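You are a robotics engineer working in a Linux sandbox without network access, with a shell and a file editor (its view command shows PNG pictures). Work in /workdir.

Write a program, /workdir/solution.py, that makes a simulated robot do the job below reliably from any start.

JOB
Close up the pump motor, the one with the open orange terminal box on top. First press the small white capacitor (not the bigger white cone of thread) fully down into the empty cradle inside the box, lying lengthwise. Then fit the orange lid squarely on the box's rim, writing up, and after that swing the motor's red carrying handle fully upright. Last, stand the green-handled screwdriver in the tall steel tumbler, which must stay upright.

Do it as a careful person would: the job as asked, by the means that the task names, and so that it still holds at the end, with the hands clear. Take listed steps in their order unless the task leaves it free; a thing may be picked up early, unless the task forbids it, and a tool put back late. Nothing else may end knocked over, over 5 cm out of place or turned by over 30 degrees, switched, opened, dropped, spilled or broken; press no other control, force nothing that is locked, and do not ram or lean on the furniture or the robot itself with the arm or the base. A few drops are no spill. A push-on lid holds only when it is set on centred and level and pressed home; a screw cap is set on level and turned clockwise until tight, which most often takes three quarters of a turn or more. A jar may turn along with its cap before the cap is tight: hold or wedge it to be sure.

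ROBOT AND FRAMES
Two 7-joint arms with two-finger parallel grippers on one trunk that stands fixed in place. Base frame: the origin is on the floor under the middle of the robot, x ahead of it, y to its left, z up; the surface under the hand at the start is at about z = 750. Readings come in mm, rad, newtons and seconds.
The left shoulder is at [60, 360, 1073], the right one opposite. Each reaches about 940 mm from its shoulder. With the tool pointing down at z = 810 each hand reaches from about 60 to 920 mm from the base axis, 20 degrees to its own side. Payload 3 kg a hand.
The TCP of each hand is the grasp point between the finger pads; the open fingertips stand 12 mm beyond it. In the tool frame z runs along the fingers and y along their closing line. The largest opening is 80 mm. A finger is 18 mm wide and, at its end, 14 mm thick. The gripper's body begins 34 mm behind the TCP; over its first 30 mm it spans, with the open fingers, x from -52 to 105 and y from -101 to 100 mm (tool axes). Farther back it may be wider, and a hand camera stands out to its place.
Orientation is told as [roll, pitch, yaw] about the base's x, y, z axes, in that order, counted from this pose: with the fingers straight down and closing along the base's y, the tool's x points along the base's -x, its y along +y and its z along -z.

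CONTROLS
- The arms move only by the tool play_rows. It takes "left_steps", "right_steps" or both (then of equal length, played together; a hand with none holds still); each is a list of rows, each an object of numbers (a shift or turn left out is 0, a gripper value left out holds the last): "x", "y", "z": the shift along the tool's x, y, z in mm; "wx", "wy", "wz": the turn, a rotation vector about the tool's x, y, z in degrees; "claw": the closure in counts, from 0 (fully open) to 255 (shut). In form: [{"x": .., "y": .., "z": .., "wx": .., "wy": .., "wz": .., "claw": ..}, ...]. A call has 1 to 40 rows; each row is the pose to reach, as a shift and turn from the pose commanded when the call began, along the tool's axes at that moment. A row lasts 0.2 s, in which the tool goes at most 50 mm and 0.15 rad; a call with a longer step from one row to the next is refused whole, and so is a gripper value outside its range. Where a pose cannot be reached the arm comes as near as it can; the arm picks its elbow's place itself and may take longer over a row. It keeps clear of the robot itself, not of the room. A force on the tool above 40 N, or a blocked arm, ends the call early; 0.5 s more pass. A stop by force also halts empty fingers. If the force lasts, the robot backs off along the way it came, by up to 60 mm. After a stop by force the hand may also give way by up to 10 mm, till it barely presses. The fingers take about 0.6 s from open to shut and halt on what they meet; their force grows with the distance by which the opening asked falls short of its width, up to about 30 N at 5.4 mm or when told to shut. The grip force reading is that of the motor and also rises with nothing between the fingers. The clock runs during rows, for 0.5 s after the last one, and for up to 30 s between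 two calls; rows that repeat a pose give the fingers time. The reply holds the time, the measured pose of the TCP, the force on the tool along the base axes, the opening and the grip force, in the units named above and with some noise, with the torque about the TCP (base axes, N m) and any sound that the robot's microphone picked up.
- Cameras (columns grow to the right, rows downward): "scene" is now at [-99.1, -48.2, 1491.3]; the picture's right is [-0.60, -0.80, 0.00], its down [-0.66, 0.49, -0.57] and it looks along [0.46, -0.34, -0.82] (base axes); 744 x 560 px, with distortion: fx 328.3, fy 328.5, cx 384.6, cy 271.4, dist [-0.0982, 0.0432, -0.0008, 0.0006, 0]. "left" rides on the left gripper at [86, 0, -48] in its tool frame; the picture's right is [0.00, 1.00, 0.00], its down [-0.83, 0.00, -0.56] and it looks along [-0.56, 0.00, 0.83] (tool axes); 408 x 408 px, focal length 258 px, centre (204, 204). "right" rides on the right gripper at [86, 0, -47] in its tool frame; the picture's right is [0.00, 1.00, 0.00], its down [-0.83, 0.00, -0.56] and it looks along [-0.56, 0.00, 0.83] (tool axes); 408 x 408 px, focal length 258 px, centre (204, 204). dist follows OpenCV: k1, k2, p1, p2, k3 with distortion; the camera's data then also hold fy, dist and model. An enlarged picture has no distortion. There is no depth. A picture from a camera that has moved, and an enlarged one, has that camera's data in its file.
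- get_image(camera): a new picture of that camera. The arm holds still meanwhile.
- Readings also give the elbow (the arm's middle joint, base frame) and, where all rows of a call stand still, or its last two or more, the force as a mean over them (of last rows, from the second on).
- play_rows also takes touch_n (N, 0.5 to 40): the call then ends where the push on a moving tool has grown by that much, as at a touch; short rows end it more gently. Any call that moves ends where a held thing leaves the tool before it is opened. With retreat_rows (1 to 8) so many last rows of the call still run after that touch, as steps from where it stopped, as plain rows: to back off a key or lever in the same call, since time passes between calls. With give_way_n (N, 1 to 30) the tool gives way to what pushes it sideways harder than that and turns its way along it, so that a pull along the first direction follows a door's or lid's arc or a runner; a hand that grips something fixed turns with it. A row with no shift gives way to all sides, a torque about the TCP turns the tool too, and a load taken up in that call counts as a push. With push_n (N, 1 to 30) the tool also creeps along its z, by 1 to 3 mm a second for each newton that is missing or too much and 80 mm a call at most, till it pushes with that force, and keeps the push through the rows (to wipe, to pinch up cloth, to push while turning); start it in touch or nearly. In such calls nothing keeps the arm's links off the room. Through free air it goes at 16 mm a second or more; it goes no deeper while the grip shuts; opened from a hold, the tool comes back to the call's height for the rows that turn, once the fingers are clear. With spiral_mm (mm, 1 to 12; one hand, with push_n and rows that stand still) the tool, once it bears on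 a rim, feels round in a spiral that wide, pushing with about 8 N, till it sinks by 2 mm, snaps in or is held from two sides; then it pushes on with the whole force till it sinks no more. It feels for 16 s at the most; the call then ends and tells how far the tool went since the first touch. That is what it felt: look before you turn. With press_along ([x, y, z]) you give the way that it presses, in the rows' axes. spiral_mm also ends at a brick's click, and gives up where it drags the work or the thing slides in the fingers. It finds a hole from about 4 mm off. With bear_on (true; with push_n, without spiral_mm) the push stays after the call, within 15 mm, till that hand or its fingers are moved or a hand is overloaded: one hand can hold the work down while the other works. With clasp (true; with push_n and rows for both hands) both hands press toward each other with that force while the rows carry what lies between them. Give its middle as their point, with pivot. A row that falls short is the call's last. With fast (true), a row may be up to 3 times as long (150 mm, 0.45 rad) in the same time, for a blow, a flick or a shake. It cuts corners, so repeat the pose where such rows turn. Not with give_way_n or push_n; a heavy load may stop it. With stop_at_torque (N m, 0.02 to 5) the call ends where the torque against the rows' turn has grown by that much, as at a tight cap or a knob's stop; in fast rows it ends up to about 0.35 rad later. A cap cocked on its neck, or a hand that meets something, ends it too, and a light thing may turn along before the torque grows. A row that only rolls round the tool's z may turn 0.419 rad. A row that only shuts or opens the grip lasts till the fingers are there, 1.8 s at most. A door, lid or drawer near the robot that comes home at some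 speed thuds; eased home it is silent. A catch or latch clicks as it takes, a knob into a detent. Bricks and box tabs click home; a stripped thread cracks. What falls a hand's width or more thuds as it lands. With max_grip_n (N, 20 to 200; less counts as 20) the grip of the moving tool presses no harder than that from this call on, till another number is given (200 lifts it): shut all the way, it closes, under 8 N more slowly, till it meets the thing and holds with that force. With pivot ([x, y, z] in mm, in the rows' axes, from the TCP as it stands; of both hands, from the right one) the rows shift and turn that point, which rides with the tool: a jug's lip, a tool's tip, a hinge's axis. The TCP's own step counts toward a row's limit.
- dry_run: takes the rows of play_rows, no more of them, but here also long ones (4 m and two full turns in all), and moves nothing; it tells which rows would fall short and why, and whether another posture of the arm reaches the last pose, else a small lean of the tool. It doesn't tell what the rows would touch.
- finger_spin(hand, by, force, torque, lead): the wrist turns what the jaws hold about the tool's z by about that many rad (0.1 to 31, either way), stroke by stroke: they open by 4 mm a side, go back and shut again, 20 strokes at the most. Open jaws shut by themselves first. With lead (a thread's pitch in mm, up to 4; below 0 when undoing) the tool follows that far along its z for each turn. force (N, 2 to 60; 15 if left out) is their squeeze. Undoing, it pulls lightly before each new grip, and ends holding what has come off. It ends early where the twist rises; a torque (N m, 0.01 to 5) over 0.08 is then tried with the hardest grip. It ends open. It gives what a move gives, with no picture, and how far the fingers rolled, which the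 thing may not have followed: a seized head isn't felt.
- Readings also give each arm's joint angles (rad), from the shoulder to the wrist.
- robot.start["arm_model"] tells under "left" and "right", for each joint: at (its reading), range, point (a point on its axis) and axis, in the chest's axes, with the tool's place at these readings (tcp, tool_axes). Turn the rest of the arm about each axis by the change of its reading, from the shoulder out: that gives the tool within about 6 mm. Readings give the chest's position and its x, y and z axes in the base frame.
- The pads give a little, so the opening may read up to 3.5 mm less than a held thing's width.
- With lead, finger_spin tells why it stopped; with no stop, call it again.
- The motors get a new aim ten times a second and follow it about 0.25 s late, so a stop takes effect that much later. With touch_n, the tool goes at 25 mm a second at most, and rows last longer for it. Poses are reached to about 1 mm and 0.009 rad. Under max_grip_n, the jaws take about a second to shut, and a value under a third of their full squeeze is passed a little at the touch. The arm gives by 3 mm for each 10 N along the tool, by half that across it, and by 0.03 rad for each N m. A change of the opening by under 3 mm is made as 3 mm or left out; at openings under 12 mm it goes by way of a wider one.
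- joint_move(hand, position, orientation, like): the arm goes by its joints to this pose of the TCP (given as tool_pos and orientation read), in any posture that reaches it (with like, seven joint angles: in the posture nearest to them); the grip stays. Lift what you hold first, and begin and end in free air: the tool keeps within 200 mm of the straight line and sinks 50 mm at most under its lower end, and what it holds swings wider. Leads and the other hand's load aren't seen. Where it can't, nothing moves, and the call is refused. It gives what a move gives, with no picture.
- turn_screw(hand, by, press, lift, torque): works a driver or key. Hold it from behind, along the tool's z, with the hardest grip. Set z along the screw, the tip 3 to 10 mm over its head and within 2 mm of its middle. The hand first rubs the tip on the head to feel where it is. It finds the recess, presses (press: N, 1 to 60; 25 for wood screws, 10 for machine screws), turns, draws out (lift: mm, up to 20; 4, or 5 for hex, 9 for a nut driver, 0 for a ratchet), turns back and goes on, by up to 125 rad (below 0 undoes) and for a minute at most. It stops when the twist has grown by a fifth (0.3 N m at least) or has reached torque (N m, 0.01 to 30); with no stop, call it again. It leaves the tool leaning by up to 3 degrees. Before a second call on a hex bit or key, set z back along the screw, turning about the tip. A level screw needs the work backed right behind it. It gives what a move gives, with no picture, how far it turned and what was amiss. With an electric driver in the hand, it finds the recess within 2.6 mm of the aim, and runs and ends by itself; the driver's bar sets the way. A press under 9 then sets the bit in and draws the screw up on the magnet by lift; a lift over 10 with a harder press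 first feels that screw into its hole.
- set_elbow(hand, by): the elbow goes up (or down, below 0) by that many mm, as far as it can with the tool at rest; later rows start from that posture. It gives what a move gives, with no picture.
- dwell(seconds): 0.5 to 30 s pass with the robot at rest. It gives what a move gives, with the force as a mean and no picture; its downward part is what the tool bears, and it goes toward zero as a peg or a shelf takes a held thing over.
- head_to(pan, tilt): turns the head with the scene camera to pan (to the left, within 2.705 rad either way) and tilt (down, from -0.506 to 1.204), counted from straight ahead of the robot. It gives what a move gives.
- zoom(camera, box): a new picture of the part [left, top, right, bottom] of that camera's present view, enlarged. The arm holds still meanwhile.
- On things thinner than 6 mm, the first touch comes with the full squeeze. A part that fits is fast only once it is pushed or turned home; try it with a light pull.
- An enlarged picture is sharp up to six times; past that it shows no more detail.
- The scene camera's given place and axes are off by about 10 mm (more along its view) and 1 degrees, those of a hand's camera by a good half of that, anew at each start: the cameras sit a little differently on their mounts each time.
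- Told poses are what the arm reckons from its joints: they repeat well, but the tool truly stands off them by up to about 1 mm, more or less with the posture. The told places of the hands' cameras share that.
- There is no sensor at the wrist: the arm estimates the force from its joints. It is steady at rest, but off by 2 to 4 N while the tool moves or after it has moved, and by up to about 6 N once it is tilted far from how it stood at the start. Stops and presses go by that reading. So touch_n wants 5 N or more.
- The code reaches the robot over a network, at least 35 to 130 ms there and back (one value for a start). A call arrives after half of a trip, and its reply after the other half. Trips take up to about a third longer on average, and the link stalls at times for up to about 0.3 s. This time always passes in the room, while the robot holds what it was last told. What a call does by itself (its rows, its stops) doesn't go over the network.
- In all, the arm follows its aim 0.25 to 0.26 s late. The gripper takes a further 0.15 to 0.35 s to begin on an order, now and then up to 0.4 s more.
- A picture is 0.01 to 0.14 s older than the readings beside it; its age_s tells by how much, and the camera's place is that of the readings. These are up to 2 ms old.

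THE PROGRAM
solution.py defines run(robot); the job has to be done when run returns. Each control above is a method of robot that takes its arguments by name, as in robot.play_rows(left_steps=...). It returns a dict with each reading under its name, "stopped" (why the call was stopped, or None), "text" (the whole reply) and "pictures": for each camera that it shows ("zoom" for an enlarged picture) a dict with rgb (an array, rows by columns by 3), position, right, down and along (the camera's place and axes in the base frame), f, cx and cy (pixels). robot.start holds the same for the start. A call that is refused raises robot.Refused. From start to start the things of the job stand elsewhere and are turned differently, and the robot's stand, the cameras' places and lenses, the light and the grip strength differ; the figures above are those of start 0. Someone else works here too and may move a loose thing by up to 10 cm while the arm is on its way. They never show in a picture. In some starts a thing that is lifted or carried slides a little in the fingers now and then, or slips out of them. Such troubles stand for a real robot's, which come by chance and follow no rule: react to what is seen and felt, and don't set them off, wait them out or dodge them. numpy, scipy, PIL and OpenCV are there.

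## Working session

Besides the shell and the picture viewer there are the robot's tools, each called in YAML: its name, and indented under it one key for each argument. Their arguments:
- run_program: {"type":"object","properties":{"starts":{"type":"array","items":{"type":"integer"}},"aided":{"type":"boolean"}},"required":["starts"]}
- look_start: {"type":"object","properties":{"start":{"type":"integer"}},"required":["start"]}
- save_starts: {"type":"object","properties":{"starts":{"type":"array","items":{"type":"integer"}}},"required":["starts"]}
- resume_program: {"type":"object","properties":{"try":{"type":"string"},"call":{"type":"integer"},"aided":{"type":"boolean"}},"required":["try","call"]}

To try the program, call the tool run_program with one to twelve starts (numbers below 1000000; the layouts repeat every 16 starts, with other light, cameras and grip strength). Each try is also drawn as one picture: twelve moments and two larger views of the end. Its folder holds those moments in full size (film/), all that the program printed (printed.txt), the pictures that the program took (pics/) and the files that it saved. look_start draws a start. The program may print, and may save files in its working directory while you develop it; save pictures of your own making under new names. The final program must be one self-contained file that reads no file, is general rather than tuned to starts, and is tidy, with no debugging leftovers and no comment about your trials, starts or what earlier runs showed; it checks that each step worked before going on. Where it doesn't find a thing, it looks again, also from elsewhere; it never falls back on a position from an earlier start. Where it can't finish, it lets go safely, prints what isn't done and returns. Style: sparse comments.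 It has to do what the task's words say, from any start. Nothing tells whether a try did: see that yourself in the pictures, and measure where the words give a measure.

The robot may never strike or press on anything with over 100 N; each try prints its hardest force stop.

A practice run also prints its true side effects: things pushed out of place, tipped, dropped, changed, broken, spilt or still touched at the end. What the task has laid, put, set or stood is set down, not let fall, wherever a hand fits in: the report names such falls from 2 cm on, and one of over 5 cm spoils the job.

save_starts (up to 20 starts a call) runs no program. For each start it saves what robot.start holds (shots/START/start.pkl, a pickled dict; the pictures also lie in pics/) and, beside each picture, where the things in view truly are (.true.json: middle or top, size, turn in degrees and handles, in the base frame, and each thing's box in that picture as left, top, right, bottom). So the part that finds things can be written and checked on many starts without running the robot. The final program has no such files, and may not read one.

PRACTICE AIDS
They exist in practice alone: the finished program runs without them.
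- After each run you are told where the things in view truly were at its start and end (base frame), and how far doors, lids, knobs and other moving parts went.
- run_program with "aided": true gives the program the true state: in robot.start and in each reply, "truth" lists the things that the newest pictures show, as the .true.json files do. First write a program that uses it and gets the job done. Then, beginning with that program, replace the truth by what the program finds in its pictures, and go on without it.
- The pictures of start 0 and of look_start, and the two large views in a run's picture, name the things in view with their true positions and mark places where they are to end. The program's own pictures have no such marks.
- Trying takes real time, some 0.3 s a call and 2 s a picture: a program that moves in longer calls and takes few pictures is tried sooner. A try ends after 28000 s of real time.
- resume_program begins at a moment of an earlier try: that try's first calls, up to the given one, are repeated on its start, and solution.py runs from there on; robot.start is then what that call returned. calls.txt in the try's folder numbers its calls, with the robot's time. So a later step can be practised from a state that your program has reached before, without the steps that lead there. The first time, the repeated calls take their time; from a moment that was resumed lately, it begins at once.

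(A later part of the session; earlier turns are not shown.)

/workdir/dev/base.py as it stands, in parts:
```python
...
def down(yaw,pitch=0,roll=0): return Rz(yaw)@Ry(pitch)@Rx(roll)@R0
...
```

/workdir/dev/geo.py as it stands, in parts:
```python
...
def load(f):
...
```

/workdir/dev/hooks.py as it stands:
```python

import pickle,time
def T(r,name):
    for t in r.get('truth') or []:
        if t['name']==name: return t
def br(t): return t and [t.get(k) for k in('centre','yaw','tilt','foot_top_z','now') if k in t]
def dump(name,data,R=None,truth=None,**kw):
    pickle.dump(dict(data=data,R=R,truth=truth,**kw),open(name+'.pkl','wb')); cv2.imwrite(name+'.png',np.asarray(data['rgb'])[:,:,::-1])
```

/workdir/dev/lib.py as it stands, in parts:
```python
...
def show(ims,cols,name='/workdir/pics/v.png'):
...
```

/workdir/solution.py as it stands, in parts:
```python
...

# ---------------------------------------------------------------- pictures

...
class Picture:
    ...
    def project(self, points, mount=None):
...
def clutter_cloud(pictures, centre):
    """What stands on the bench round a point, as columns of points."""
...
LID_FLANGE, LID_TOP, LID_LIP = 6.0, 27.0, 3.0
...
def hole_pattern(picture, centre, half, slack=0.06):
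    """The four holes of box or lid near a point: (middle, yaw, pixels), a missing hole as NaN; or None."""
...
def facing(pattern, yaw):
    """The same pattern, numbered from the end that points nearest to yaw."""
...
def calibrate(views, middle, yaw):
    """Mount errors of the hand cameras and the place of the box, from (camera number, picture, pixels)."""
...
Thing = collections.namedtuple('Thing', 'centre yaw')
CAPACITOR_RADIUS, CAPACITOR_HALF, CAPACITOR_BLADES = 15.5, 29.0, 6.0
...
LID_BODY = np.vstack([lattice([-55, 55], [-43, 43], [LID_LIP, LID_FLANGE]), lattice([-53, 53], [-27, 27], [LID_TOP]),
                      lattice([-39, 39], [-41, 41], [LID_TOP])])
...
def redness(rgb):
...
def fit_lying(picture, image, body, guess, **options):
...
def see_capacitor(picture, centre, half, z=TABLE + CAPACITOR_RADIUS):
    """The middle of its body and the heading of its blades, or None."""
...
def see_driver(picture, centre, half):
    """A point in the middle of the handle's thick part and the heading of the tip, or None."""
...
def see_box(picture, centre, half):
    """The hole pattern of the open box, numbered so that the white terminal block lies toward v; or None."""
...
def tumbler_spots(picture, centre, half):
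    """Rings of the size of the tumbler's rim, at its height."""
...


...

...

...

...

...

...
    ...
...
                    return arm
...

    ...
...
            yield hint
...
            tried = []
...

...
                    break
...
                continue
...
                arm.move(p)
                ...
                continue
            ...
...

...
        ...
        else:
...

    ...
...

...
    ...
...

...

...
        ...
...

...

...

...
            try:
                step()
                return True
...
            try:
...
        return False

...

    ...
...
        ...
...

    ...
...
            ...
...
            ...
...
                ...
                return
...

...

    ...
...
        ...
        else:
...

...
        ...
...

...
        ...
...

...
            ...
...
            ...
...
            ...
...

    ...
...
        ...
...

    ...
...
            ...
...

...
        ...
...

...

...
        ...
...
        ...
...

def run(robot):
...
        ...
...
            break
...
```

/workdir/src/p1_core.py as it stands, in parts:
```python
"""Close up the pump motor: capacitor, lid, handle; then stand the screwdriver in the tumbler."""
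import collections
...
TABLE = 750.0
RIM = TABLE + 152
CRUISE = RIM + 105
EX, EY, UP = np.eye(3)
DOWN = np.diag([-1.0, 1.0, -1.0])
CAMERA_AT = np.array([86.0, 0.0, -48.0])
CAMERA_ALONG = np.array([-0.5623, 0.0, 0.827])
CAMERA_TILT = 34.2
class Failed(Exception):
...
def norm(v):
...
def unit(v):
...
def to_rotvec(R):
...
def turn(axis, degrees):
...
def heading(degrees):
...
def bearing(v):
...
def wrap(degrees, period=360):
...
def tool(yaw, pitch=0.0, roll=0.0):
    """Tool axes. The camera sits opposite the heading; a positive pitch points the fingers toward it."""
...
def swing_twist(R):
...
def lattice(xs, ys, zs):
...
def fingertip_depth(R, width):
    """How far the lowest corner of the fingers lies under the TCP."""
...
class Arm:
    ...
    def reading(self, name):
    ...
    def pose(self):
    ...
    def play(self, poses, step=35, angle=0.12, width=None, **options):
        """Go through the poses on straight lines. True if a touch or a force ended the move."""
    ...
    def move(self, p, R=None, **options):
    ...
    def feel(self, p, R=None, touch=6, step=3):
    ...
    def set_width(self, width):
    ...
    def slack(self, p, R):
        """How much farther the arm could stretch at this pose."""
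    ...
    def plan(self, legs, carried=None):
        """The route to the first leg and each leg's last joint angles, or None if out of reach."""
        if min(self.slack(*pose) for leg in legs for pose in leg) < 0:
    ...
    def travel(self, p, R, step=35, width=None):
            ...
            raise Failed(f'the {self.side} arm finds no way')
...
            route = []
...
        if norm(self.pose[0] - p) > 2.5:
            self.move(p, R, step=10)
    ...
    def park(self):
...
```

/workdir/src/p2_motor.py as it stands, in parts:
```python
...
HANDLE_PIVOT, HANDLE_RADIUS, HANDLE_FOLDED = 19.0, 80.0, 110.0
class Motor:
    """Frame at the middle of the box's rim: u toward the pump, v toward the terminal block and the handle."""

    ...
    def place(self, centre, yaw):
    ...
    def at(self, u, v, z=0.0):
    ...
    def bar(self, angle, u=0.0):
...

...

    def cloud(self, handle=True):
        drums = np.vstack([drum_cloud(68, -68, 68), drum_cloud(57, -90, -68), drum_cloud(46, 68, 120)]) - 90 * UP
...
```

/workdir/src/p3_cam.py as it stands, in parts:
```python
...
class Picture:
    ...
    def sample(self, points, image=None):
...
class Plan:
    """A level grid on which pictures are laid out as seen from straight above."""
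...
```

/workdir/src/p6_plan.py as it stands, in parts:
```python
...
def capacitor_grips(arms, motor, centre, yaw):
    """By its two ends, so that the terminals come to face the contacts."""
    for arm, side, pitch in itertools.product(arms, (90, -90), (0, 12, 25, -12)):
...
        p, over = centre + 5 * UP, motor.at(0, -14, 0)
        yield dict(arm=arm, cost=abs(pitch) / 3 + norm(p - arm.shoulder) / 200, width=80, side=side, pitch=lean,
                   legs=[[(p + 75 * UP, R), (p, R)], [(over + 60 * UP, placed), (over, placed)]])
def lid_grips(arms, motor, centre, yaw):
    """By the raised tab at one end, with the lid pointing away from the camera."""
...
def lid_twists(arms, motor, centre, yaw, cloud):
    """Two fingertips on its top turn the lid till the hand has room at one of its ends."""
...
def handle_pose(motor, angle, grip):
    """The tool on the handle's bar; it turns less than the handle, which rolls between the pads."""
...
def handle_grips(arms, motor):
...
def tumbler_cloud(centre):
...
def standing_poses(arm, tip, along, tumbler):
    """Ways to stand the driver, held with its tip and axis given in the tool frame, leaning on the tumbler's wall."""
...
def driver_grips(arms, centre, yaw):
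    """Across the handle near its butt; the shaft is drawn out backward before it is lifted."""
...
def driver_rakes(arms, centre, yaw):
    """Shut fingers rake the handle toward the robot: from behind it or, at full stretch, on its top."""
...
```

```bash
cd /workdir; cat > src/p7_look.py <<'E'


# ---------------------------------------------------------------- looking

def view_pose(target, distance, yaw, slant=0, aside=15):
    """The camera looks at the target from above, over the tops of the fingers."""
    R = tool(yaw, CAMERA_TILT - aside - slant)
    toward = UP * math.cos(math.radians(slant)) - heading(yaw) * math.sin(math.radians(slant))
    return target + distance * toward - R @ CAMERA_AT, R


def zoom_box(pixels, size):
    low, high = pixels.min(0), pixels.max(0)
    span = size * min(1, max(((high - low) / size).max(), 1 / 6))
    corner = np.clip((low + high - span) / 2, 0, size - span)
    return [int(v) for v in np.r_[corner, corner + span]]


Kind = collections.namedtuple('Kind', 'name spots see least extent')


def see_tumbler(picture, centre, half):
    return next((thing for score, thing in tumbler_spots(picture, centre, half) if score > 0.78), None)


CAPACITOR = Kind('capacitor', capacitor_spots, see_capacitor, 0.3, (-38, 44, 24, 44))
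LID = Kind('lid', lid_spots, see_lid, 0.12, (-66, 66, 54, 42))
DRIVER = Kind('screwdriver', driver_spots, see_driver, 0.1, (-44, 62, 22, 34))
TUMBLER = Kind('tumbler', tumbler_spots, see_tumbler, 0.3, (-50, 50, 50, 140))
BOX = Kind('terminal box', box_spots, None, 0.12, None)


class Station:
    """The robot at the bench: one arm works while the other stays parked."""

    def __init__(self, robot):
        self.robot, self.state = robot, dict(robot.start)
        self.arms = [Arm(robot, side, self.state) for side in ('left', 'right')]
        self.active, self.motor, self.scene = None, None, None

    def use(self, arm):
        for other in self.arms:
            if other is not arm:
                other.park()
        self.active = arm
        return arm

    def snap(self, arm, target=None, radius=None):
        p, R = arm.pose
        if target is None:
            return Picture(self.robot.get_image(camera=arm.side)['pictures'][arm.side], R, arm.mount)
        q = (target - p) @ R - CAMERA_AT
        data = self.robot.start['pictures'][arm.side]
        scale, size = data['f'] / (q @ CAMERA_ALONG), np.array(np.shape(data['rgb'])[1::-1])
        middle = size / 2 + scale * np.array([q[1], q @ np.cross(CAMERA_ALONG, EY)])
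        box = zoom_box(middle + np.array([[-1], [1]]) * radius * scale, size)
        return Picture(self.robot.zoom(camera=arm.side, box=box)['pictures']['zoom'], R, arm.mount)

    def go_over(self, target, distance, arm=None, yaw=None, slant=0, sidestep=0):
        """Bring a hand camera over the target, with room for a step to each side."""
        arms = [arm] if arm else sorted(self.arms, key=lambda a: norm(a.shoulder - target) - 120 * (a is self.active))
        for extra, arm in itertools.product((0, 15, 30), arms):
            first = swing_twist(arm.aim[1])[1] if yaw is None else yaw
            for change in sorted(range(-160, 181, 20), key=abs):
                p, R = view_pose(target, distance, first + change, slant + extra)
                p[2] = max(p[2], CRUISE - 15 + max(0, -(arm.carried @ R[2]).min()))
                if arm.slack(p, R) > 10 and arm.plan([[(p, R)] + [(q, R) for q in self.sidesteps(arm, p, sidestep)]]):
                    self.use(arm).travel(p, R)
                    return arm
        raise Failed('no camera can be brought there')

    @staticmethod
    def sidesteps(arm, p, length):
        return [p + length * heading(bearing(arm.shoulder - p) + side) for side in (45, -45)]

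    def scene_views(self):
        self.use(None)
        if self.scene is None:
            self.state.update(self.robot.head_to(pan=0.0, tilt=0.8))
            self.scene = Picture(self.robot.get_image(camera='scene')['pictures']['scene'])
        for y in (0, -440, 440):
            pixels = self.scene.project(lattice([300, 1020], [y - 300, y + 300], [TABLE, TABLE + 120]))
            box = zoom_box(pixels, np.array(self.scene.rgb.shape[1::-1]))
            yield Picture(self.robot.zoom(camera='scene', box=box)['pictures']['zoom']), np.array([650, y, TABLE]), 370

    def hand_views(self):
        for x, y in ((480, -420), (780, -380), (780, -40), (480, 0), (480, 400), (780, 340)):
            centre = np.array([x, y, TABLE])
            yield self.snap(self.go_over(centre, 480), centre, 270), centre, 240

    def guesses(self, kind, hint):
        """Places worth a close look: the hint, then what the scene camera shows, then what a sweep shows."""
        if hint is not None:
            yield hint
        for views in (self.scene_views, self.hand_views):
            spots = [spot for view in views() for spot in kind.spots(*view) if spot[0] > kind.least]
            tried = []
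            for _, thing in sorted(spots, key=lambda spot: -spot[0]):
                near = min(norm((thing.centre - arm.shoulder)[:2]) for arm in self.arms) < 980
                if near and len(tried) < 5 and all(norm(thing.centre - other) > 70 for other in tried):
                    tried.append(thing.centre)
                    yield thing.centre

    def find(self, kind, hint=None):
        """Where the thing is, and a cloud of all else round it."""
        for guess in self.guesses(kind, hint):
            for _ in range(3):
                arm = self.go_over(guess * [1, 1, 0] + TABLE * UP, 370, sidestep=45)
                thing = kind.see(self.snap(arm, guess, 150), guess, 140)
                if thing is None or norm((thing.centre - guess)[:2]) < 45:
                    break
                guess = thing.centre
            if thing is None:
                continue
            pictures = [self.snap(arm)]
            for p in self.sidesteps(arm, arm.aim[0], 45):
                arm.move(p)
                pictures.append(self.snap(arm))
            if kind is TUMBLER and not all(see_tumbler(picture, thing.centre, 43) for picture in pictures):
                continue
            cloud = clutter_cloud(pictures, thing.centre)
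            q, (back, front, side, top) = (cloud - thing.centre) @ turn(UP, thing.yaw), kind.extent
            own = (q[:, 0] > back) & (q[:, 0] < front) & (np.abs(q[:, 1]) < side) & (cloud[:, 2] < TABLE + top)
            return thing, cloud[~own & ~self.motor.covers(cloud)]
        raise Failed(f'the {kind.name} is not to be seen')

    def survey(self):
        """Find the box, and measure the hand cameras' mounts against it."""
        for guess in self.guesses(BOX, None):
            pattern = see_box(self.snap(self.go_over(guess, 300), guess, 130), guess, 125)
            if pattern:
                break
        else:
            raise Failed('the terminal box is not to be seen')
        middle, yaw, _ = pattern
        views = []
        for arm in sorted(self.arms, key=lambda a: a is not self.active):
            views += itertools.islice(self.box_views(arm, middle, yaw), 3)
        mounts, middle, yaw, misses = calibrate(views, middle, yaw)
        if misses.max() > 8:
            mounts, middle, yaw, _ = calibrate([v for v, miss in zip(views, misses) if miss < misses.max()], middle, yaw)
        for arm, mount in zip(self.arms, mounts):
            arm.mount = mount
        self.motor = Motor(middle, yaw)

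    def box_views(self, arm, middle, yaw):
        way = -np.sign(arm.shoulder[1])
        stations = ((0, 200, 28), (85, 280, 25), (170, 200, 0), (120, 240, 12), (40, 320, 0), (0, 260, 10))
        for change, distance, slant in stations:
            self.go_over(middle, distance, arm, bearing(middle - arm.shoulder) + way * change, slant)
            picture = self.snap(arm, middle, 95)
            pattern = hole_pattern(picture, middle, 85, 0.1)
            if pattern:
                yield self.arms.index(arm), picture, facing(pattern, yaw)[2]

    def sight_holes(self, arm, z):
        """Middle and heading of the four holes, of the box or of the lid on it, or None."""
        motor = self.motor
        for change, distance, slant in ((0, 200, 0), (30, 260, 15), (-30, 330, 0)):
            self.go_over(motor.centre, distance, arm, swing_twist(arm.aim[1])[1] + change, slant)
            picture = self.snap(arm, motor.centre, distance * 0.5)
            pattern = hole_pattern(picture, [*motor.centre[:2], z], distance * 0.45, 0.04)
            if pattern:
                return Thing(*facing(pattern, motor.yaw)[:2])
        return None

    def sight_box(self, arm):
        box = self.sight_holes(arm, self.motor.centre[2])
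        if box is None:
            raise Failed('the terminal box is not to be seen')
        self.motor.place(*box)
E
cat > src/p8_job.py <<'E'


# ---------------------------------------------------------------- the job

CRADLE_V, CAPACITOR_SEATED = -14.3, -16.0


class Job(Station):
    def __init__(self, robot):
        super().__init__(robot)
        self.last_seen, self.taken_at = {}, None

    def locate(self, kind):
        thing, clutter = self.find(kind, self.last_seen.get(kind))
        self.last_seen[kind] = thing.centre
        return thing, np.vstack([clutter, self.motor.cloud()])

    def approach(self, option):
        arm = self.use(option['arm'])
        arm.travel(*option['legs'][0][0], width=option['width'])
        return arm

    def recheck(self, kind, thing, seen):
        """The small correction from a last look before the hand goes down."""
        if seen is None or norm(seen.centre - thing.centre) > 6 or abs(wrap(seen.yaw - thing.yaw, 180)) > 5:
            raise Failed(f'the {kind.name} is no longer where it was')
        return seen.centre - thing.centre

    def descend(self, arm, p, R=None, short=1.5):
        if arm.feel(p, R, step=5) and norm(arm.pose[0] - p) > short:
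            raise Failed('something is in the way of the hand')

    def grip(self, arm, low, high, carried=None):
        arm.set_width(0)
        if not low < arm.opening < high:
            raise Failed(f'the grip closed to {arm.opening:.0f} mm')
        arm.load = arm.opening
        if carried is not None:
            arm.carried, self.taken_at = carried, arm.aim

    def press(self, arm, p, R, force):
        """Press down with the fingertips at p; gives the height at which they bear."""
        arm.move(p + 24 * UP, R, step=15)
        if not arm.feel(p - 2 * UP):
            return p[2] - 14
        arm.play([arm.aim] * 7, push_n=force)
        return arm.pose[0][2] - fingertip_depth(R, 0)

    def drag(self, arm, by, degrees=0.0, force=8):
        p, R = arm.aim
        arm.play([(p, R), (p + by, turn(UP, degrees) @ R)], step=2, angle=0.05, push_n=force)

    def withdraw(self):
        """Put back what the hand holds, let go and get clear."""
        arm = self.active
        if arm is None:
            return
        if arm.load and self.taken_at:
            p, R = self.taken_at
            try:
                arm.travel(p + 70 * UP, R)
                arm.feel(p - 3 * UP)
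            except Dropped:
                pass
        if arm.opening < 74:
            arm.set_width(arm.opening + (10 if arm.opening < 60 else 5))
        self.taken_at = None
        p, R = arm.aim
        if p[2] < CRUISE - 20:
            arm.feel(p - 45 * R[:, 2], touch=15, step=5)

    # ------------------------------------------------------------ capacitor

    def fit_capacitor(self):
        arm = self.active
        capacitor = self.capacitor_in_box(arm) if CAPACITOR in self.last_seen else None
        if capacitor is None:
            arm, side, pitch = self.take_capacitor()
            self.lay_capacitor(arm, tool(self.motor.yaw + side, pitch))
        self.seat_capacitor(arm)

    def capacitor_in_box(self, arm):
        centre = self.motor.at(0, CRADLE_V, CAPACITOR_SEATED)
        arm = self.go_over(centre, 215, arm)
        return see_capacitor(self.snap(arm, centre, 80), centre, 45, centre[2])

    def take_capacitor(self):
        thing, cloud = self.locate(CAPACITOR)
        middle = thing.centre + CAPACITOR_BLADES / 2 * heading(thing.yaw)
        option = choose(capacitor_grips(self.arms, self.motor, middle, thing.yaw), cloud)
        if option is None:
            raise Failed('no room to grip the capacitor')
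        arm = self.approach(option)
        seen = see_capacitor(self.snap(arm), thing.centre, 40)
        p, R = option['legs'][0][1]
        p = p + self.recheck(CAPACITOR, thing, seen)
        arm.move(p + 35 * UP)
        self.descend(arm, p)
        self.grip(arm, 56, 68, lattice([-16, 16], [0], [21]))
        arm.shift(40 * UP, step=8)
        return arm, option['side'], option['pitch']

    def lay_capacitor(self, arm, R):
        motor = self.motor
        arm.travel(motor.at(0, 0, CRUISE - RIM + 40), R)
        self.sight_box(arm)
        R = turn(UP, wrap(motor.yaw + 90 - swing_twist(R)[1], 180)) @ R
        arm.travel(motor.at(0, CRADLE_V, 40), R)
        self.snap(arm)
        self.descend(arm, motor.at(0, CRADLE_V, 0.5), short=3)
        arm.set_width(arm.opening + 4)
        self.taken_at = None
        arm.feel(motor.at(0, CRADLE_V, 30), touch=12, step=5)

    def seat_capacitor(self, arm):
        motor = self.motor
        cradle = motor.at(0, CRADLE_V, CAPACITOR_SEATED)
        for _ in range(4):
            thing = self.capacitor_in_box(arm)
            if thing is None:
                raise Failed('the capacitor is not in the box')
            u, v, _ = (thing.centre - cradle) @ motor.axes
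            askew = wrap(thing.yaw - motor.yaw, 180)
            top = thing.centre + (CAPACITOR_RADIUS + 12) * UP
            R = self.level_hand(arm, top, [motor.yaw + 90, motor.yaw - 90], 0)
            height = self.press(arm, top, R, 25) - CAPACITOR_RADIUS - cradle[2]
            print(f'capacitor u {u:.1f} v {v:.1f} askew {askew:.1f} height {height:.1f}')
            seated = abs(height) < 2.5 and abs(v) < 3 and abs(askew) < 6
            if not seated:
                self.drag(arm, -(u + 5) * motor.u - v * motor.v, -askew)
            arm.shift(45 * UP, step=15)
            if seated:
                return
        raise Failed('the capacitor is not down in its cradle')

    def level_hand(self, arm, p, yaws, width):
        """Bring the hand over p with its fingers straight down."""
        here = swing_twist(arm.aim[1])[1]
        for yaw in sorted(yaws, key=lambda yaw: abs(wrap(yaw - here))):
            if arm.plan([[(p + 50 * UP, tool(yaw)), (p, tool(yaw))]]):
                arm.travel(p + 50 * UP, tool(yaw), width=width)
                return tool(yaw)
        raise Failed('out of reach')

    # ------------------------------------------------------------ lid

    def fit_lid(self):
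        arm = self.active
        if not self.motor.lid_on:
            arm, option = self.take_lid()
            self.lay_lid(arm, option['legs'][1][1][1])
        self.seat_lid(arm)

    def lid_again(self, arm, thing):
        picture = self.snap(arm)
        seen, share = fit_lying(picture, redness(picture.rgb), LID_BODY, thing)
        return self.recheck(LID, thing, seen if share > 0.35 else None)

    def take_lid(self):
        for _ in range(4):
            thing, cloud = self.locate(LID)
            option = choose(lid_grips(self.arms, self.motor, *thing), cloud, 8)
            if option:
                break
            self.twist_lid(thing, cloud)
        else:
            raise Failed('no room to grip the lid')
        arm = self.approach(option)
        p, R = option['legs'][0][1]
        p, outward = p + self.lid_again(arm, thing), -3 * heading(option['yaw'])
        arm.move(p + outward + 30 * UP)
        self.descend(arm, p + outward)
        arm.move(p, step=3)
        self.grip(arm, 50, 59, lattice([-104, 8], [-43, 43], [21]))
        self.snap(arm)
        arm.shift(40 * UP, step=5)
        return arm, option

    def twist_lid(self, thing, cloud):
        option = choose(lid_twists(self.arms, self.motor, *thing, cloud), cloud)
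        if option is None:
            raise Failed('no room to grip the lid')
        arm = self.approach(option)
        _, (p, R), *rest = option['legs'][0]
        self.lid_again(arm, thing)
        arm.move(p + 15 * UP)
        if not arm.feel(p - 4 * UP) or arm.pose[0][2] > p[2] + 5:
            raise Failed('the fingers missed the lid')
        sink = (arm.aim[0][2] - p[2]) * UP
        arm.play([arm.aim] * 2 + [(q + sink, Q) for q, Q in rest], step=3, angle=0.07, push_n=10)
        arm.shift(40 * UP, step=15)

    def lay_lid(self, arm, R):
        motor = self.motor
        arm.travel(motor.at(0, 0, CRUISE - RIM + 40), R)
        self.sight_box(arm)
        R = turn(UP, wrap(motor.yaw - swing_twist(R)[1], 180)) @ R
        p = motor.at(0, 0, 20.5 - LID_LIP) - 48 * heading(swing_twist(R)[1])
        arm.travel(p + 30 * UP, R)
        self.snap(arm)
        if arm.feel(p - 1.5 * UP, touch=5) and arm.pose[0][2] > p[2] + 16:
            raise Failed('something is in the way of the lid')
        arm.set_width(66)
        motor.lid_on, self.taken_at = True, None
        arm.move(arm.aim[0] + 40 * UP - 4 * heading(swing_twist(R)[1]), step=10)

    def seat_lid(self, arm):
        motor = self.motor
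        foot, pressed = motor.at(0, 0, -LID_LIP), False
        for _ in range(6):
            lid = self.sight_holes(arm, foot[2] + LID_FLANGE)
            if lid is None:
                raise Failed('the lid is not to be seen on the box')
            off, askew = (lid.centre - foot) * [1, 1, 0], wrap(lid.yaw - motor.yaw, 180)
            square = np.abs(off @ motor.axes).max() < 2 and abs(askew) < 2
            print(f'lid off {off @ motor.axes} askew {askew:.1f}')
            if square and pressed:
                return
            top = foot + off + (LID_TOP + 12) * UP
            R = self.level_hand(arm, top, motor.yaw + np.array([90, -90, 0, 180]), 40)
            height = self.press(arm, top, R, 30 if square else 8) - LID_TOP - foot[2]
            print(f'lid height {height:.1f}')
            if not square:
                self.drag(arm, -off, -askew)
            pressed = square and abs(height) < 2.2
            arm.shift(40 * UP, step=15)
        raise Failed('the lid does not sit squarely')

    # ------------------------------------------------------------ handle

    def raise_handle(self):
        motor = self.motor
        option = choose(handle_grips(self.arms, motor), motor.cloud(False), 8)
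        if option is None:
            raise Failed('no room to grip the handle')
        arm = self.approach(dict(option, width=30))
        p, R = handle_pose(motor, motor.handle, option)
        arm.move(p - 22 * R[:, 2])
        self.descend(arm, p, short=4)
        self.grip(arm, 9, 24)
        arm.play([handle_pose(motor, a, option) for a in np.linspace(motor.handle, -3, 24)], step=6, touch_n=16)
        p, R = arm.aim
        reached = (p - motor.at(0, 0, -HANDLE_PIVOT)) @ motor.axes
        print('handle', math.degrees(math.atan2(reached[1], reached[2])), arm.reading('force'))
        arm.set_width(30)
        arm.shift(-50 * R[:, 2], step=12)
        motor.handle = 0
        self.snap(self.go_over(motor.bar(0), 220, arm, slant=30), motor.centre, 130)

    # ------------------------------------------------------------ screwdriver

    def driver_grip(self, motor):
        """A grip on the screwdriver with the motor in that state; where there is none, rake it nearer first."""
        for _ in range(5):
            thing, cloud = self.locate(DRIVER)
            option = choose(driver_grips(self.arms, *thing), np.vstack([cloud, motor.cloud()]))
            if option:
                return thing, option
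            self.rake_driver(thing, cloud)
        raise Failed('no room to grip the screwdriver')

    def rake_driver(self, thing, cloud):
        option = choose(driver_rakes(self.arms, *thing), cloud, 0)
        if option is None:
            raise Failed('the screwdriver is out of reach')
        arm = self.approach(option)
        _, (p, R), _, (end, _) = option['legs'][0]
        arm.move(p + 25 * UP)
        arm.feel(p)
        print('rake', p, arm.pose[0], end)
        arm.feel(end + (arm.aim[0][2] - p[2]) * UP, touch=12)
        arm.shift(30 * UP + 6 * unit(p - end), step=10)

    def ready_driver(self):
        """The closed motor would be in the way of a long reach, so that is done first."""
        closed = Motor(self.motor.centre, self.motor.yaw)
        closed.lid_on, closed.handle = True, 0
        self.driver_grip(closed)

    def stand_driver(self):
        tumbler, around = self.locate(TUMBLER)
        thing, option = self.driver_grip(self.motor)
        arm = self.approach(option)
        shift = self.recheck(DRIVER, thing, see_driver(self.snap(arm), thing.centre, 50))
        _, (p, R), *away = option['legs'][0]
        arm.move(p + shift + 30 * UP)
        self.descend(arm, p + shift, short=3)
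        tip, along = option['tip'], option['along']
        self.grip(arm, 16, 27, np.array([tip, np.zeros(3)]))
        self.snap(arm)
        if arm.play([(q + shift, Q) for q, Q in away], step=5, touch_n=12):
            raise Failed('the screwdriver is caught')
        self.snap(arm)
        stand = choose(standing_poses(arm, tip, along, tumbler.centre), np.vstack([around, tumbler_cloud(tumbler.centre)]))
        if stand is None:
            raise Failed('no room at the tumbler')
        over, *down = stand['legs'][0]
        arm.travel(*over)
        self.snap(arm)
        down[-1] = down[-1][0] - 5 * UP, down[-1][1]
        touched = arm.play(down, step=5, touch_n=6)
        print('stand', touched, arm.pose[0] - down[-1][0])
        self.snap(arm)
        arm.set_width(45)
        self.taken_at = None
        arm.shift(-60 * arm.aim[1][:, 2], step=12)
        self.snap(self.go_over(tumbler.centre, 260, arm), tumbler.centre, 130)


def run(robot):
    job = Job(robot)
    steps = [('finding the motor', job.survey, 2), ('', job.ready_driver, 2), ('the capacitor', job.fit_capacitor, 6),
             ('the lid', job.fit_lid, 6), ('the handle', job.raise_handle, 4), ('the screwdriver', job.stand_driver, 6)]
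    for n, (name, step, tries) in enumerate(steps):
        if not job.attempt(step, tries) and name:
            print('Not done:', ', '.join(name for name, _, _ in steps[n:] if name))
            break
    job.attempt(lambda: job.use(None), 2)
E
python - <<'E'
s=open('/workdir/src/p8_job.py').read()
s=s.replace('''    def withdraw(self):''','''    def attempt(self, step, tries):
        for _ in range(tries):
            try:
                step()
                return True
            except (Failed, self.robot.Refused) as trouble:
                print(f'{step.__name__}: {trouble}')
            try:
                self.withdraw()
            except (Failed, self.robot.Refused) as trouble:
                print(f'withdrawing: {trouble}')
        return False

    def withdraw(self):''')
open('/workdir/src/p8_job.py','w').write(s)
s=open('/workdir/src/p6_plan.py').read()
s=s.replace('''        R, placed = tool(yaw + side, pitch), tool(motor.yaw + side, pitch if abs(pitch) < 20 else 0)
''','''        lean = pitch if abs(pitch) < 20 else 0
        R, placed = tool(yaw + side, pitch), tool(motor.yaw + side, lean)
''').replace("width=80, side=side,","width=80, side=side, pitch=lean,")
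open('/workdir/src/p6_plan.py','w').write(s)
s=open('/workdir/src/p2_motor.py').read()
s=s.replace('''    def cloud(self''','''    def covers(self, points):
        return (np.abs((points - self.centre) @ self.axes)[:, :2] < [72, 58]).all(1)

    def cloud(self''')
open('/workdir/src/p2_motor.py','w').write(s)
s=open('/workdir/src/p1_core.py').read()
s=s.replace('''        self.play(plan[0] + [(p, R)], step=step, width=width)
''','''        route = plan[0]
        if norm((p - self.aim[0])[:2]) < 5 and norm(to_rotvec(self.aim[1].T @ R)) < 0.05:
            route = []
        if self.play(route + [(p, R)], step=step, width=width):
            raise Failed(f'the {self.side} arm was stopped on its way')
''')
open('/workdir/src/p1_core.py','w').write(s)
E
cat > dev/trace.py <<'E'

# ---- development tracing
_NAMES={'new capacitor':'cap','terminal box lid':'lid','green screwdriver':'sd','steel tumbler':'tum','terminal box rim':'box'}
_log=open('trace.txt','w'); _G={}; _n=[0]; _J=[None]
def L(*a):
    print(*a,file=_log); _log.flush()
def _f(v): return np.round(np.asarray(v,float),1).tolist()
class Proxy:
    def __init__(s,r): s._r=r; s.start=r.start; s.Refused=r.Refused; s.n=0
    def __getattr__(s,name):
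        f=getattr(s._r,name)
        def g(**k):
            r=f(**k); s.n+=1; s.last=r; job=_J[0]; ch=[]
            for t in r.get('truth') or []:
                if t['name']=='carrying handle': key,v='handle',[t['now']]
                elif t['name'] in _NAMES: key,v=_NAMES[t['name']],list(t.get('centre') or t['top'])+[t.get('yaw',0),t.get('tilt',0)]
                else: continue
                if key in _G and np.abs(np.array(v)-_G[key]).max()>1.5:
                    a=job and job.active
                    if a and a.load and key!='handle' and name=='play_rows':
                        p=np.array(r[a.side+'_tool_pos']); R=Rotation.from_euler('xyz',r[a.side+'_orientation']).as_matrix()@DOWN
                        ch.append(f'{key} {v} inhand {_f((np.array(v[:3])-p)@R)}')
                    else: ch.append(f'{key} {v}')
                _G[key]=np.array(v,float)
            snd=[l for l in r.get('text','').split('\n') if l.lower().startswith(('sound','heard','micro'))]
            if name=='play_rows':
                side='left' if 'left_steps' in k else 'right'
                L(s.n,'%.0fs'%r['time'],side[0],len(k[side+'_steps']),{a:b for a,b in k.items() if 'steps' not in a} or '',_f(r[side+'_tool_pos']),'F',_f(r[side+'_force']),'o',r[side+'_opening'],(r['stopped'] or '')[:60],*snd,*ch)
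            elif ch or snd: L(s.n,name,*snd,*ch)
            return r
        return g
_P=Picture.__init__
def _pinit(self,data,tool_axes=None,mount=None):
    _P(self,data,tool_axes,mount); j=_J[0]; import sys as _s
    fr=_s._getframe(1); who=fr.f_code.co_name
    if who=='snap': who=fr.f_back.f_code.co_name
    nm=f'p{j.robot.n:03d}_{who}'; a=j.active; m=j.motor
    pickle.dump(dict(data=data,R=tool_axes,mount=mount,truth=j.robot.last.get('truth'),pose=a and a.pose[0],motor=m and (m.centre,m.yaw)),open(nm+'.pkl','wb'))
Picture.__init__=_pinit
def _wrap(cls,name,show=None):
    f=getattr(cls,name)
    def g(self,*a,**k):
        L('>',name,*[x.name for x in a if isinstance(x,Kind)]); t0=time.process_time(); r=f(self,*a,**k)
        if show: L('<',name,show(self,r),'cpu %.1f'%(time.process_time()-t0))
        return r
    g.__name__=name; setattr(cls,name,g)
_wrap(Job,'find',lambda s,r:(_f(r[0].centre),round(float(r[0].yaw),1),len(r[1])))
_wrap(Job,'survey',lambda s,r:(_f(s.motor.centre),round(s.motor.yaw,1),[_f(a.mount) for a in s.arms]))
_wrap(Job,'sight_box',lambda s,r:(_f(s.motor.centre),round(s.motor.yaw,1)))
for _k in [k for k in dir(Job) if k.split('_')[0] in('take','lay','seat','twist','raise','rake','stand','withdraw','ready')]: _wrap(Job,_k)
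_choose=choose
def choose(options,cloud,least=3):
    t0=time.process_time(); o=_choose(options,cloud,least)
    if o is None: L('choose None','cpu %.1f'%(time.process_time()-t0))
    else:
        p,R=o['legs'][0][1]; L('choose',o['arm'].side,'cost %.1f gap %.0f slack %.0f yaw %.0f'%(o['cost'],o['gap'],o['arm'].slack(p,R),swing_twist(R)[1]),np.round(R[:,2],2),_f(p),'cpu %.1f'%(time.process_time()-t0))
    return o
_I=Job.__init__
def _jinit(self,robot): _J[0]=self; _I(self,robot)
Job.__init__=_jinit
_run=run
_print=print
def print(*a,**k):
    _print(*a,**k)
    if 'file' not in k: L('#',*a)
def run(robot):
    p=Proxy(robot); _run(p); print('calls',p.n,'time %.0f'%p.last['time'])
E
cat > dev/mk.sh <<'E'
#!/bin/sh
cd /workdir; if [ "$1" = final ]; then cat src/p*.py > solution.py; else cat src/p*.py dev/hooks.py dev/trace.py $@ > solution.py; fi; python -m py_compile solution.py && wc -l solution.py
E
chmod +x dev/mk.sh; dev/mk.sh
```

```text
1507 solution.py
```

run_program:
  starts: [0]
  aided: true

```text
start 0: the program ran to its end; ended at 362 s after 225 calls; force stops 0; side effects: none; picture: runs/014_start0/film.png
truly, at the start (base frame, mm): new capacitor middle [585.0, -54.0, 766.0], turned -105.0 degrees; capacitor cradle top [415.0, -182.0, 869.0], turned -79.0 degrees; terminal box lid middle [385.0, -5.0, 763.0], turned -94.0 degrees; terminal box rim top [429.0, -179.0, 902.0], turned -79.0 degrees; carrying handle middle [486.0, -168.0, 862.0], turned to -110.0 degrees (shut -110.0, open 0.0); green screwdriver middle [750.0, -239.0, 760.0], turned -90.0 degrees; steel tumbler middle [383.0, -504.0, 807.0], turned 90.0 degrees; motor fan middle [416.0, -110.0, 812.0], turned to 0.0 degrees (shut 0.0, open 360.0); thin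 wire offcut middle [484.0, -470.0, 757.0]; thin wire offcut middle [475.0, -471.0, 755.0]; black motor cable middle [495.0, -144.0, 809.0]; long tie bolt middle [464.0, -468.0, 753.0], turned -126.0 degrees; white thread cone middle [578.0, -397.0, 777.0], turned -69.0 degrees; rusty 12 mm nut middle [506.0, -459.0, 753.0], turned -21.0 degrees; thick cotton string middle [399.0, -392.0, 752.0]; lid screw middle [424.0, -362.0, 753.0], turned -68.0 degrees
truly, at the end (base frame, mm): new capacitor middle [415.0, -182.0, 886.0], turned -80.0 degrees; capacitor cradle top [415.0, -182.0, 869.0], turned -79.0 degrees; terminal box lid middle [429.0, -179.0, 912.0], turned -79.0 degrees; terminal box rim top [429.0, -179.0, 902.0], turned -79.0 degrees; carrying handle middle [429.0, -179.0, 945.0], turned to -0.3 degrees (shut -110.0, open 0.0); green screwdriver middle [384.0, -513.0, 833.0], turned 93.0 degrees; steel tumbler middle [383.0, -504.0, 807.0], turned 90.0 degrees; 14 mm wrench socket middle [449.0, -693.0, 764.0], turned 129.0 degrees; steel gear middle [463.0, -653.0, 760.0], turned -90.0 degrees; round tin middle [475.0, -672.0, 766.0], turned -90.0 degrees; yellow screwdriver middle [488.0, -760.0, 762.0], turned 3.0 degrees; 17 mm wrench socket middle [493.0, -696.0, 766.0], turned 37.0 degrees; 12 mm wrench socket middle [509.0, -660.0, 769.0], turned -90.0 degrees; combination spanner middle [478.0, -504.0, 754.0], turned -107.0 degrees; thin wire offcut middle [475.0, -471.0, 755.0]; rewound stator middle [615.0, -655.0, 801.0], turned -90.0 degrees
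truly, parts that move: carrying handle turns from -110 (shut) to 0 (open) degrees: -110 at the start, -110 to 0 on the way, -0.3 at the end; motor fan turns from 0 (shut) to 360 (open) degrees: 0 at the start, 0 to 36.1 on the way, 36.1 at the end; pliers handle turns from 0 (shut) to 30 (open) degrees: -0 at the start, -0 to -0 on the way, -0 at the end; cooler motor shaft turns from 0 (shut) to 360 (open) degrees: -0 at the start, -0 to -0 on the way, -0 at the end
capacitor u -3.3 v -0.6 askew -0.4 height 4.5
capacitor u -2.5 v 0.1 askew -0.3 height 0.4
fit_lid: no room to grip the lid
fit_lid: no room to grip the lid
fit_lid: it slipped out of the fingers
lid off [4.60214903 0.6223967  0.        ] askew -0.2
lid height 1.4
lid off [-0.02644065 -0.09881568  0.        ] askew -0.4
lid height -0.7
lid off [ 0.6097707  -0.46221144  0.        ] askew -0.4
handle -3.459214476217019 [3.5 3.7 9.8]
stand True [-0.48377132  0.09170557  2.78624888]
calls 225 time 362
```

```bash
cd /workdir; awk '/> take_lid/{f=1} f' runs/014_start0/trace.txt | grep -v -E "^[0-9]+ [0-9]+s [lr] [0-9]+  .* o [0-9.]+ $" | cut -c1-210 | head -120
```

```text
> take_lid
> find lid
< find ([385.8, -5.6, 750.0], 86.3, 1571) cpu 1.2
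choose None cpu 0.0
> twist_lid
choose None cpu 0.4
# fit_lid: no room to grip the lid
> withdraw
> take_lid
> find lid
< find ([386.1, -5.6, 750.0], 86.3, 1604) cpu 0.5
choose None cpu 0.1
> twist_lid
choose None cpu 0.7
# fit_lid: no room to grip the lid
> withdraw
> take_lid
> find lid
< find ([385.8, -5.6, 750.0], -93.7, 1477) cpu 0.6
choose None cpu 0.1
> twist_lid
choose left cost 37.3 gap 6 slack 314 yaw -120 [ 0.  0. -1.] [383.8, 2.1, 789.0] cpu 0.8
106 168s l 7 {'touch_n': 6} [384.0, 2.3, 788.9] F [-2.1, 4.0, 0.9] o 35.8 stopped in row 7 (left hand): the force on the tool changed 
107 171s l 15 {'push_n': 10} [382.2, 12.5, 788.9] F [-0.5, -0.7, 10.4] o 35.8  lid [381.0, 7.0, 763.0, -131.0, 0]
> find lid
< find ([381.2, 7.9, 750.0], -131.4, 852) cpu 0.6
choose None cpu 0.0
> twist_lid
choose left cost 5.6 gap 18 slack 327 yaw -100 [ 0.  0. -1.] [379.2, 15.6, 789.0] cpu 0.8
119 186s l 7 {'touch_n': 6} [379.1, 15.8, 789.1] F [-0.2, -0.2, 0.8] o 35.8 stopped in row 7 (left hand): the force on the tool changed 
120 189s l 12 {'push_n': 10} [376.1, 26.6, 788.8] F [-2.1, 0.0, 6.4] o 35.8  lid [375.0, 19.0, 763.0, -157.0, 0]
> find lid
< find ([375.0, 19.9, 750.0], -156.8, 1114) cpu 0.6
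choose left cost 2.8 gap 21 slack 311 yaw -157 [ 0.  0. -1.] [419.2, 38.8, 770.5] cpu 0.1
132 203s l 6 {'touch_n': 6} [422.8, 40.2, 770.2] F [0.0, 1.2, -0.1] o 67.9 
136 207s l 8  [420.0, 39.3, 796.9] F [1.3, 1.3, -0.6] o 41.2 stopped in row 6 (left hand): the held thing left the tool;  lid [377.0, 19.0, 763.0, -157.0, 0] inhand [-47.6, 1.6, 33.8]
# fit_lid: it slipped out of the fingers
> withdraw
138 211s l 10 {'touch_n': 15} [420.1, 39.5, 842.3] F [-0.3, 0.8, -3.1] o 51.5 
> take_lid
> find lid
< find ([377.7, 19.8, 750.0], 23.4, 837) cpu 0.6
choose left cost 2.9 gap 22 slack 309 yaw -157 [ 0.  0. -1.] [421.7, 38.9, 770.5] cpu 0.1
149 223s l 6 {'touch_n': 6} [425.2, 40.4, 771.4] F [0.3, 1.5, -1.7] o 68.4 
153 228s l 8  [422.1, 39.5, 811.1] F [-0.9, 1.0, -3.2] o 54.9  lid [377.0, 19.0, 804.0, -157.0, 0] inhand [-49.5, 1.0, 7.0]
> lay_lid
154 233s l 20  [430.1, -180.1, 1046.7] F [-0.7, 0.4, -2.9] o 54.9  lid [440.0, -230.0, 1040.0, -79.0, 0] inhand [-50.9, 0.5, 6.7]
> sight_box
155 235s l 8  [419.3, -244.2, 1046.0] F [-0.1, 3.4, -3.1] o 54.9  lid [413.0, -289.0, 1023.0, -99.0, 19] inhand [-50.3, 0.7, 6.7]
< sight_box ([429.3, -179.9, 901.9], -79.1) cpu 0.1
157 238s l 9  [420.0, -132.5, 949.4] F [-2.5, 1.4, -3.2] o 54.9  lid [430.0, -183.0, 943.0, -79.0, 0] inhand [-51.5, 0.5, 6.4]
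159 241s l 11 {'touch_n': 5} [420.1, -133.4, 919.3] F [-0.4, 0.3, -0.5] o 54.9 stopped in row 11 (left hand): the force on the tool changed lid [430.0, -183.0, 914.0, -79.0, 2] inhand [-50.6, 0.4, 5.4]
> seat_lid
# lid off [4.60214903 0.6223967  0.        ] askew -0.2
166 253s l 9 {'touch_n': 6} [430.6, -184.8, 939.6] F [-0.1, 0.1, 0.6] o 39.8 stopped in row 9 (left hand): the force on the tool changed 
167 255s l 7 {'push_n': 8} [430.7, -184.9, 939.3] F [-1.3, 0.4, 7.5] o 40.0 
# lid height 1.4
168 256s l 4 {'push_n': 8} [429.4, -181.6, 939.3] F [-0.1, -3.1, 8.0] o 40.0  lid [429.0, -180.0, 914.0, -79.0, 2]
169 257s l 3  [429.9, -180.0, 974.4] F [0.0, 0.6, -1.7] o 40.0  lid [429.0, -179.0, 912.0, -79.0, 0]
# lid off [-0.02644065 -0.09881568  0.        ] askew -0.4
174 266s l 9 {'touch_n': 6} [429.5, -179.7, 937.6] F [-0.4, 0.9, -0.8] o 40.0 stopped in row 9 (left hand): the force on the tool changed 
175 268s l 7 {'push_n': 30} [429.6, -180.0, 937.2] F [-2.8, 10.4, 29.6] o 39.8 
# lid height -0.7
# lid off [ 0.6097707  -0.46221144  0.        ] askew -0.4
> raise_handle
choose right cost 0.0 gap 14 slack 128 yaw -79 [-0.77 -0.15 -0.62] [511.3, -195.7, 857.4] cpu 0.8
182 286s r 5 {'touch_n': 6} [511.7, -195.1, 857.8] F [0.6, 0.9, 0.9] o 30.1 
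184 295s r 40 {'touch_n': 16} [455.4, -206.2, 966.3] F [1.7, 4.4, 4.6] o 15.7  lid [429.0, -178.0, 912.0, -79.0, 0] inhand [32.7, -25.7, 52.1] handle [-16.1]
185 297s r 7 {'touch_n': 16} [432.7, -210.9, 969.8] F [3.5, 3.7, 9.8] o 15.3  handle [0.0]
# handle -3.459214476217019 [3.5 3.7 9.8]
> stand_driver
> find tumbler
< find ([384.4, -506.4, 864.0], 0.0, 1356) cpu 1.7
> find screwdriver
< find ([750.2, -186.8, 760.5], 270.1, 4194) cpu 0.6
choose right cost 0.0 gap 18 slack 71 yaw -90 [ 0.   -0.17 -0.98] [750.1, -172.8, 764.4] cpu 0.3
211 327s r 7 {'touch_n': 6} [750.7, -173.2, 764.2] F [0.1, 0.1, 1.5] o 34.2 
214 337s r 40 {'touch_n': 12} [715.6, -103.6, 892.1] F [0.7, 0.3, 0.3] o 22.7  sd [716.0, -168.0, 879.0, -90.0, 9] inhand [-63.9, 0.1, 15.5]
215 338s r 1 {'touch_n': 12} [715.9, -103.9, 897.2] F [0.0, 0.0, 0.8] o 22.7  sd [716.0, -168.0, 884.0, -90.0, 9] inhand [-63.6, -0.2, 15.4]
choose right cost 4.1 gap 13 slack 285 yaw 40 [-0.75 -0.63 -0.17] [387.4, -503.9, 969.0] cpu 0.2
217 345s r 32  [387.5, -503.8, 1048.1] F [0.1, -0.1, -1.5] o 22.7  sd [384.0, -507.0, 982.0, -141.0, 91] inhand [-64.3, -0.4, 16.2]
219 352s r 32 {'touch_n': 6} [391.3, -528.6, 900.8] F [0.9, 0.6, 1.2] o 22.7 stopped in row 32 (right hand): the force on the tool change sd [386.0, -515.0, 836.0, 101.0, 83] inhand [-64.7, -0.1, 15.1]
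# stand True [-0.48377132  0.09170557  2.78624888]
221 353s r 1  [391.3, -528.6, 900.8] F [1.1, 0.7, 0.7] o 44.6  sd [384.0, -513.0, 833.0, 93.0, 76]
# calls 225 time 362
```

View /workdir/runs/014_start0/film.png

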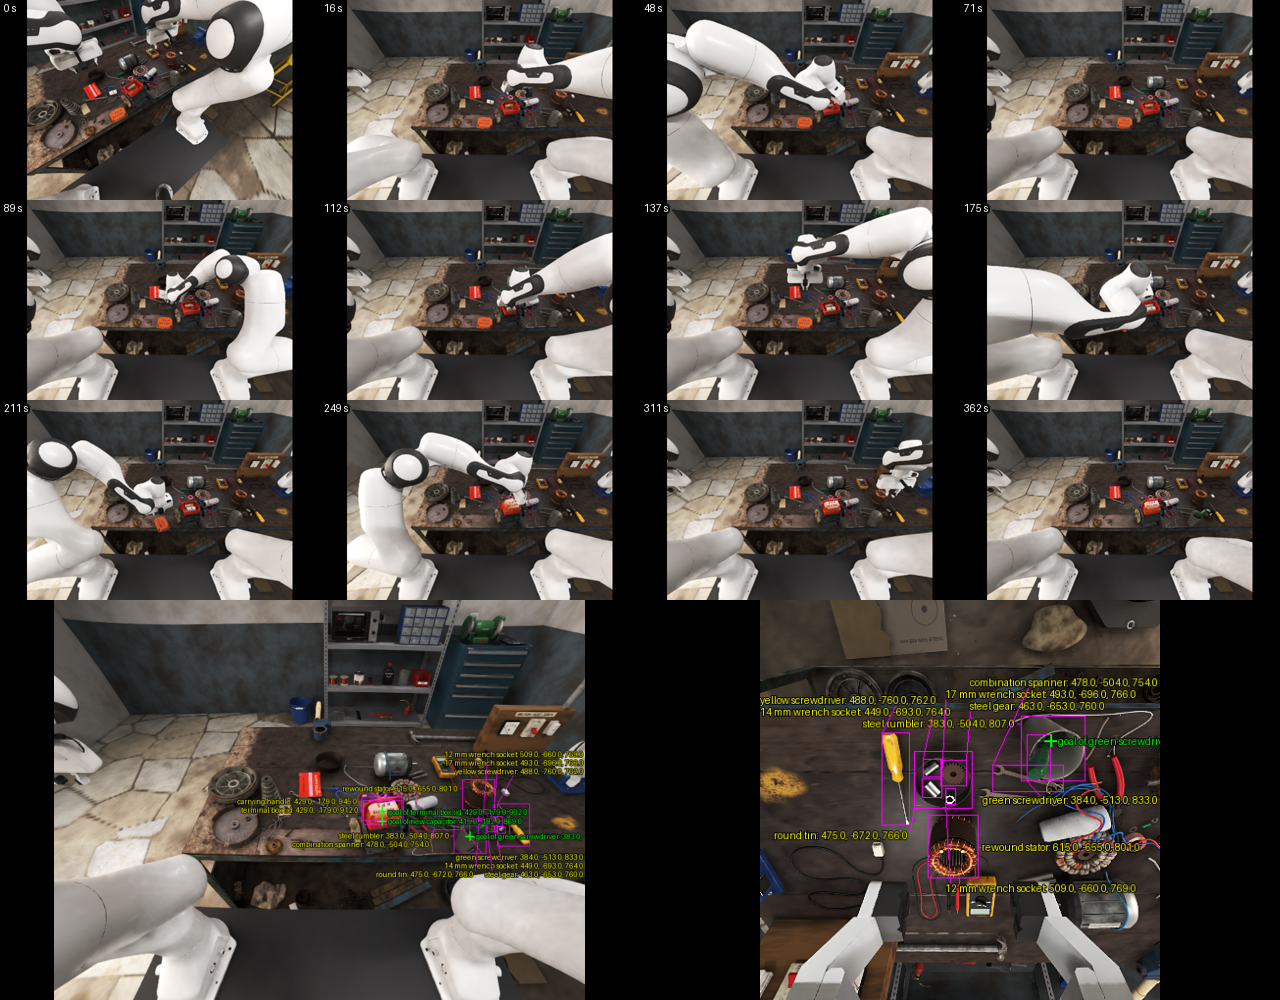

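```bash
cd /workdir; cat >> dev/lib.py <<'E'
def lp(f):
    d=pickle.load(open(f,'rb')); p=Picture(d['data'],d['R'],d['mount']); p.meta=d; return p
def pics(D,who=''): return [lp(f) for f in sorted(glob.glob(f'/workdir/runs/{D}/p[0-9]*{who}*.pkl'))]
def pic(D,n): return lp(glob.glob(f'/workdir/runs/{D}*/p{n:03d}_*.pkl')[0])
def cloud_view(p,cloud,c,half=220):
    pl=Plan([c[0],c[1],TABLE],half,1.0); im=p.sample(pl.points).copy(); top={}
    for q in cloud[np.argsort(cloud[:,2])]:
        j,i=np.round(q[:2]-pl.centre[:2]).astype(int)+pl.count; h=min(1,(q[2]-TABLE)/150); cv2.circle(im,(int(j),int(i)),1,(255*h,255*(1-h),255*(1-h)*0.3+200*h*(q[2]>TABLE+120)),-1)
    return im[::-1]
E
cat > dev/t.py <<'E'
exec(open('/workdir/dev/lib.py').read())
D='014_start0'
for f in sorted(glob.glob(f'runs/{D}/p[0-9]*.pkl')):
    t=T(pickle.load(open(f,'rb')),'motor fan')
    if t: print(f.split('/')[-1][1:4],t['now'],end='; ')
fs=sorted(glob.glob(f'runs/{D}/p[0-9]*find.pkl')); print([f.split('/')[-1][1:4] for f in fs])
ims=[]
for k in (8,16,20):
    ps=[lp(f) for f in fs[k+1:k+4]]; c=np.array([385,-5,750.]); cl=clutter_cloud(ps,c); mo=Motor(*ps[0].meta['motor']); ims.append(cloud_view(ps[0],cl,c))
ims.append(cloud_view(ps[0],mo.cloud(),c))
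show(ims,4)
E
python dev/t.py
```

```text
009 0.0; 011 0.0; 013 0.0; 015 0.0; 019 0.0; 021 0.0; 023 0.0; 045 0.0; 054 0.0; 056 0.0; 061 0.0; 069 -0.0; 080 -0.0; 081 -0.0; 083 -0.0; 085 -0.0; 088 -0.0; 089 -0.0; 091 -0.0; 093 -0.0; 096 -0.0; 097 -0.0; 099 -0.0; 101 -0.0; 104 -0.0; 110 36.1; 111 36.1; 113 36.1; 115 36.1; 117 36.1; 123 36.1; 124 36.1; 126 36.1; 128 36.1; 130 36.1; 135 36.1; 140 36.1; 141 36.1; 143 36.1; 145 36.1; 147 36.1; 152 36.1; 156 36.1; 158 36.1; 163 36.1; 171 36.1; 178 36.1; 189 36.1; ['029', '030', '032', '034', '040', '041', '043', '045', '080', '081', '083', '085', '088', '089', '091', '093', '096', '097', '099', '101', '110', '111', '113', '115', '123', '124', '126', '128', '140', '141', '143', '145', '195', '196', '198', '200', '202', '203', '205', '207']
```

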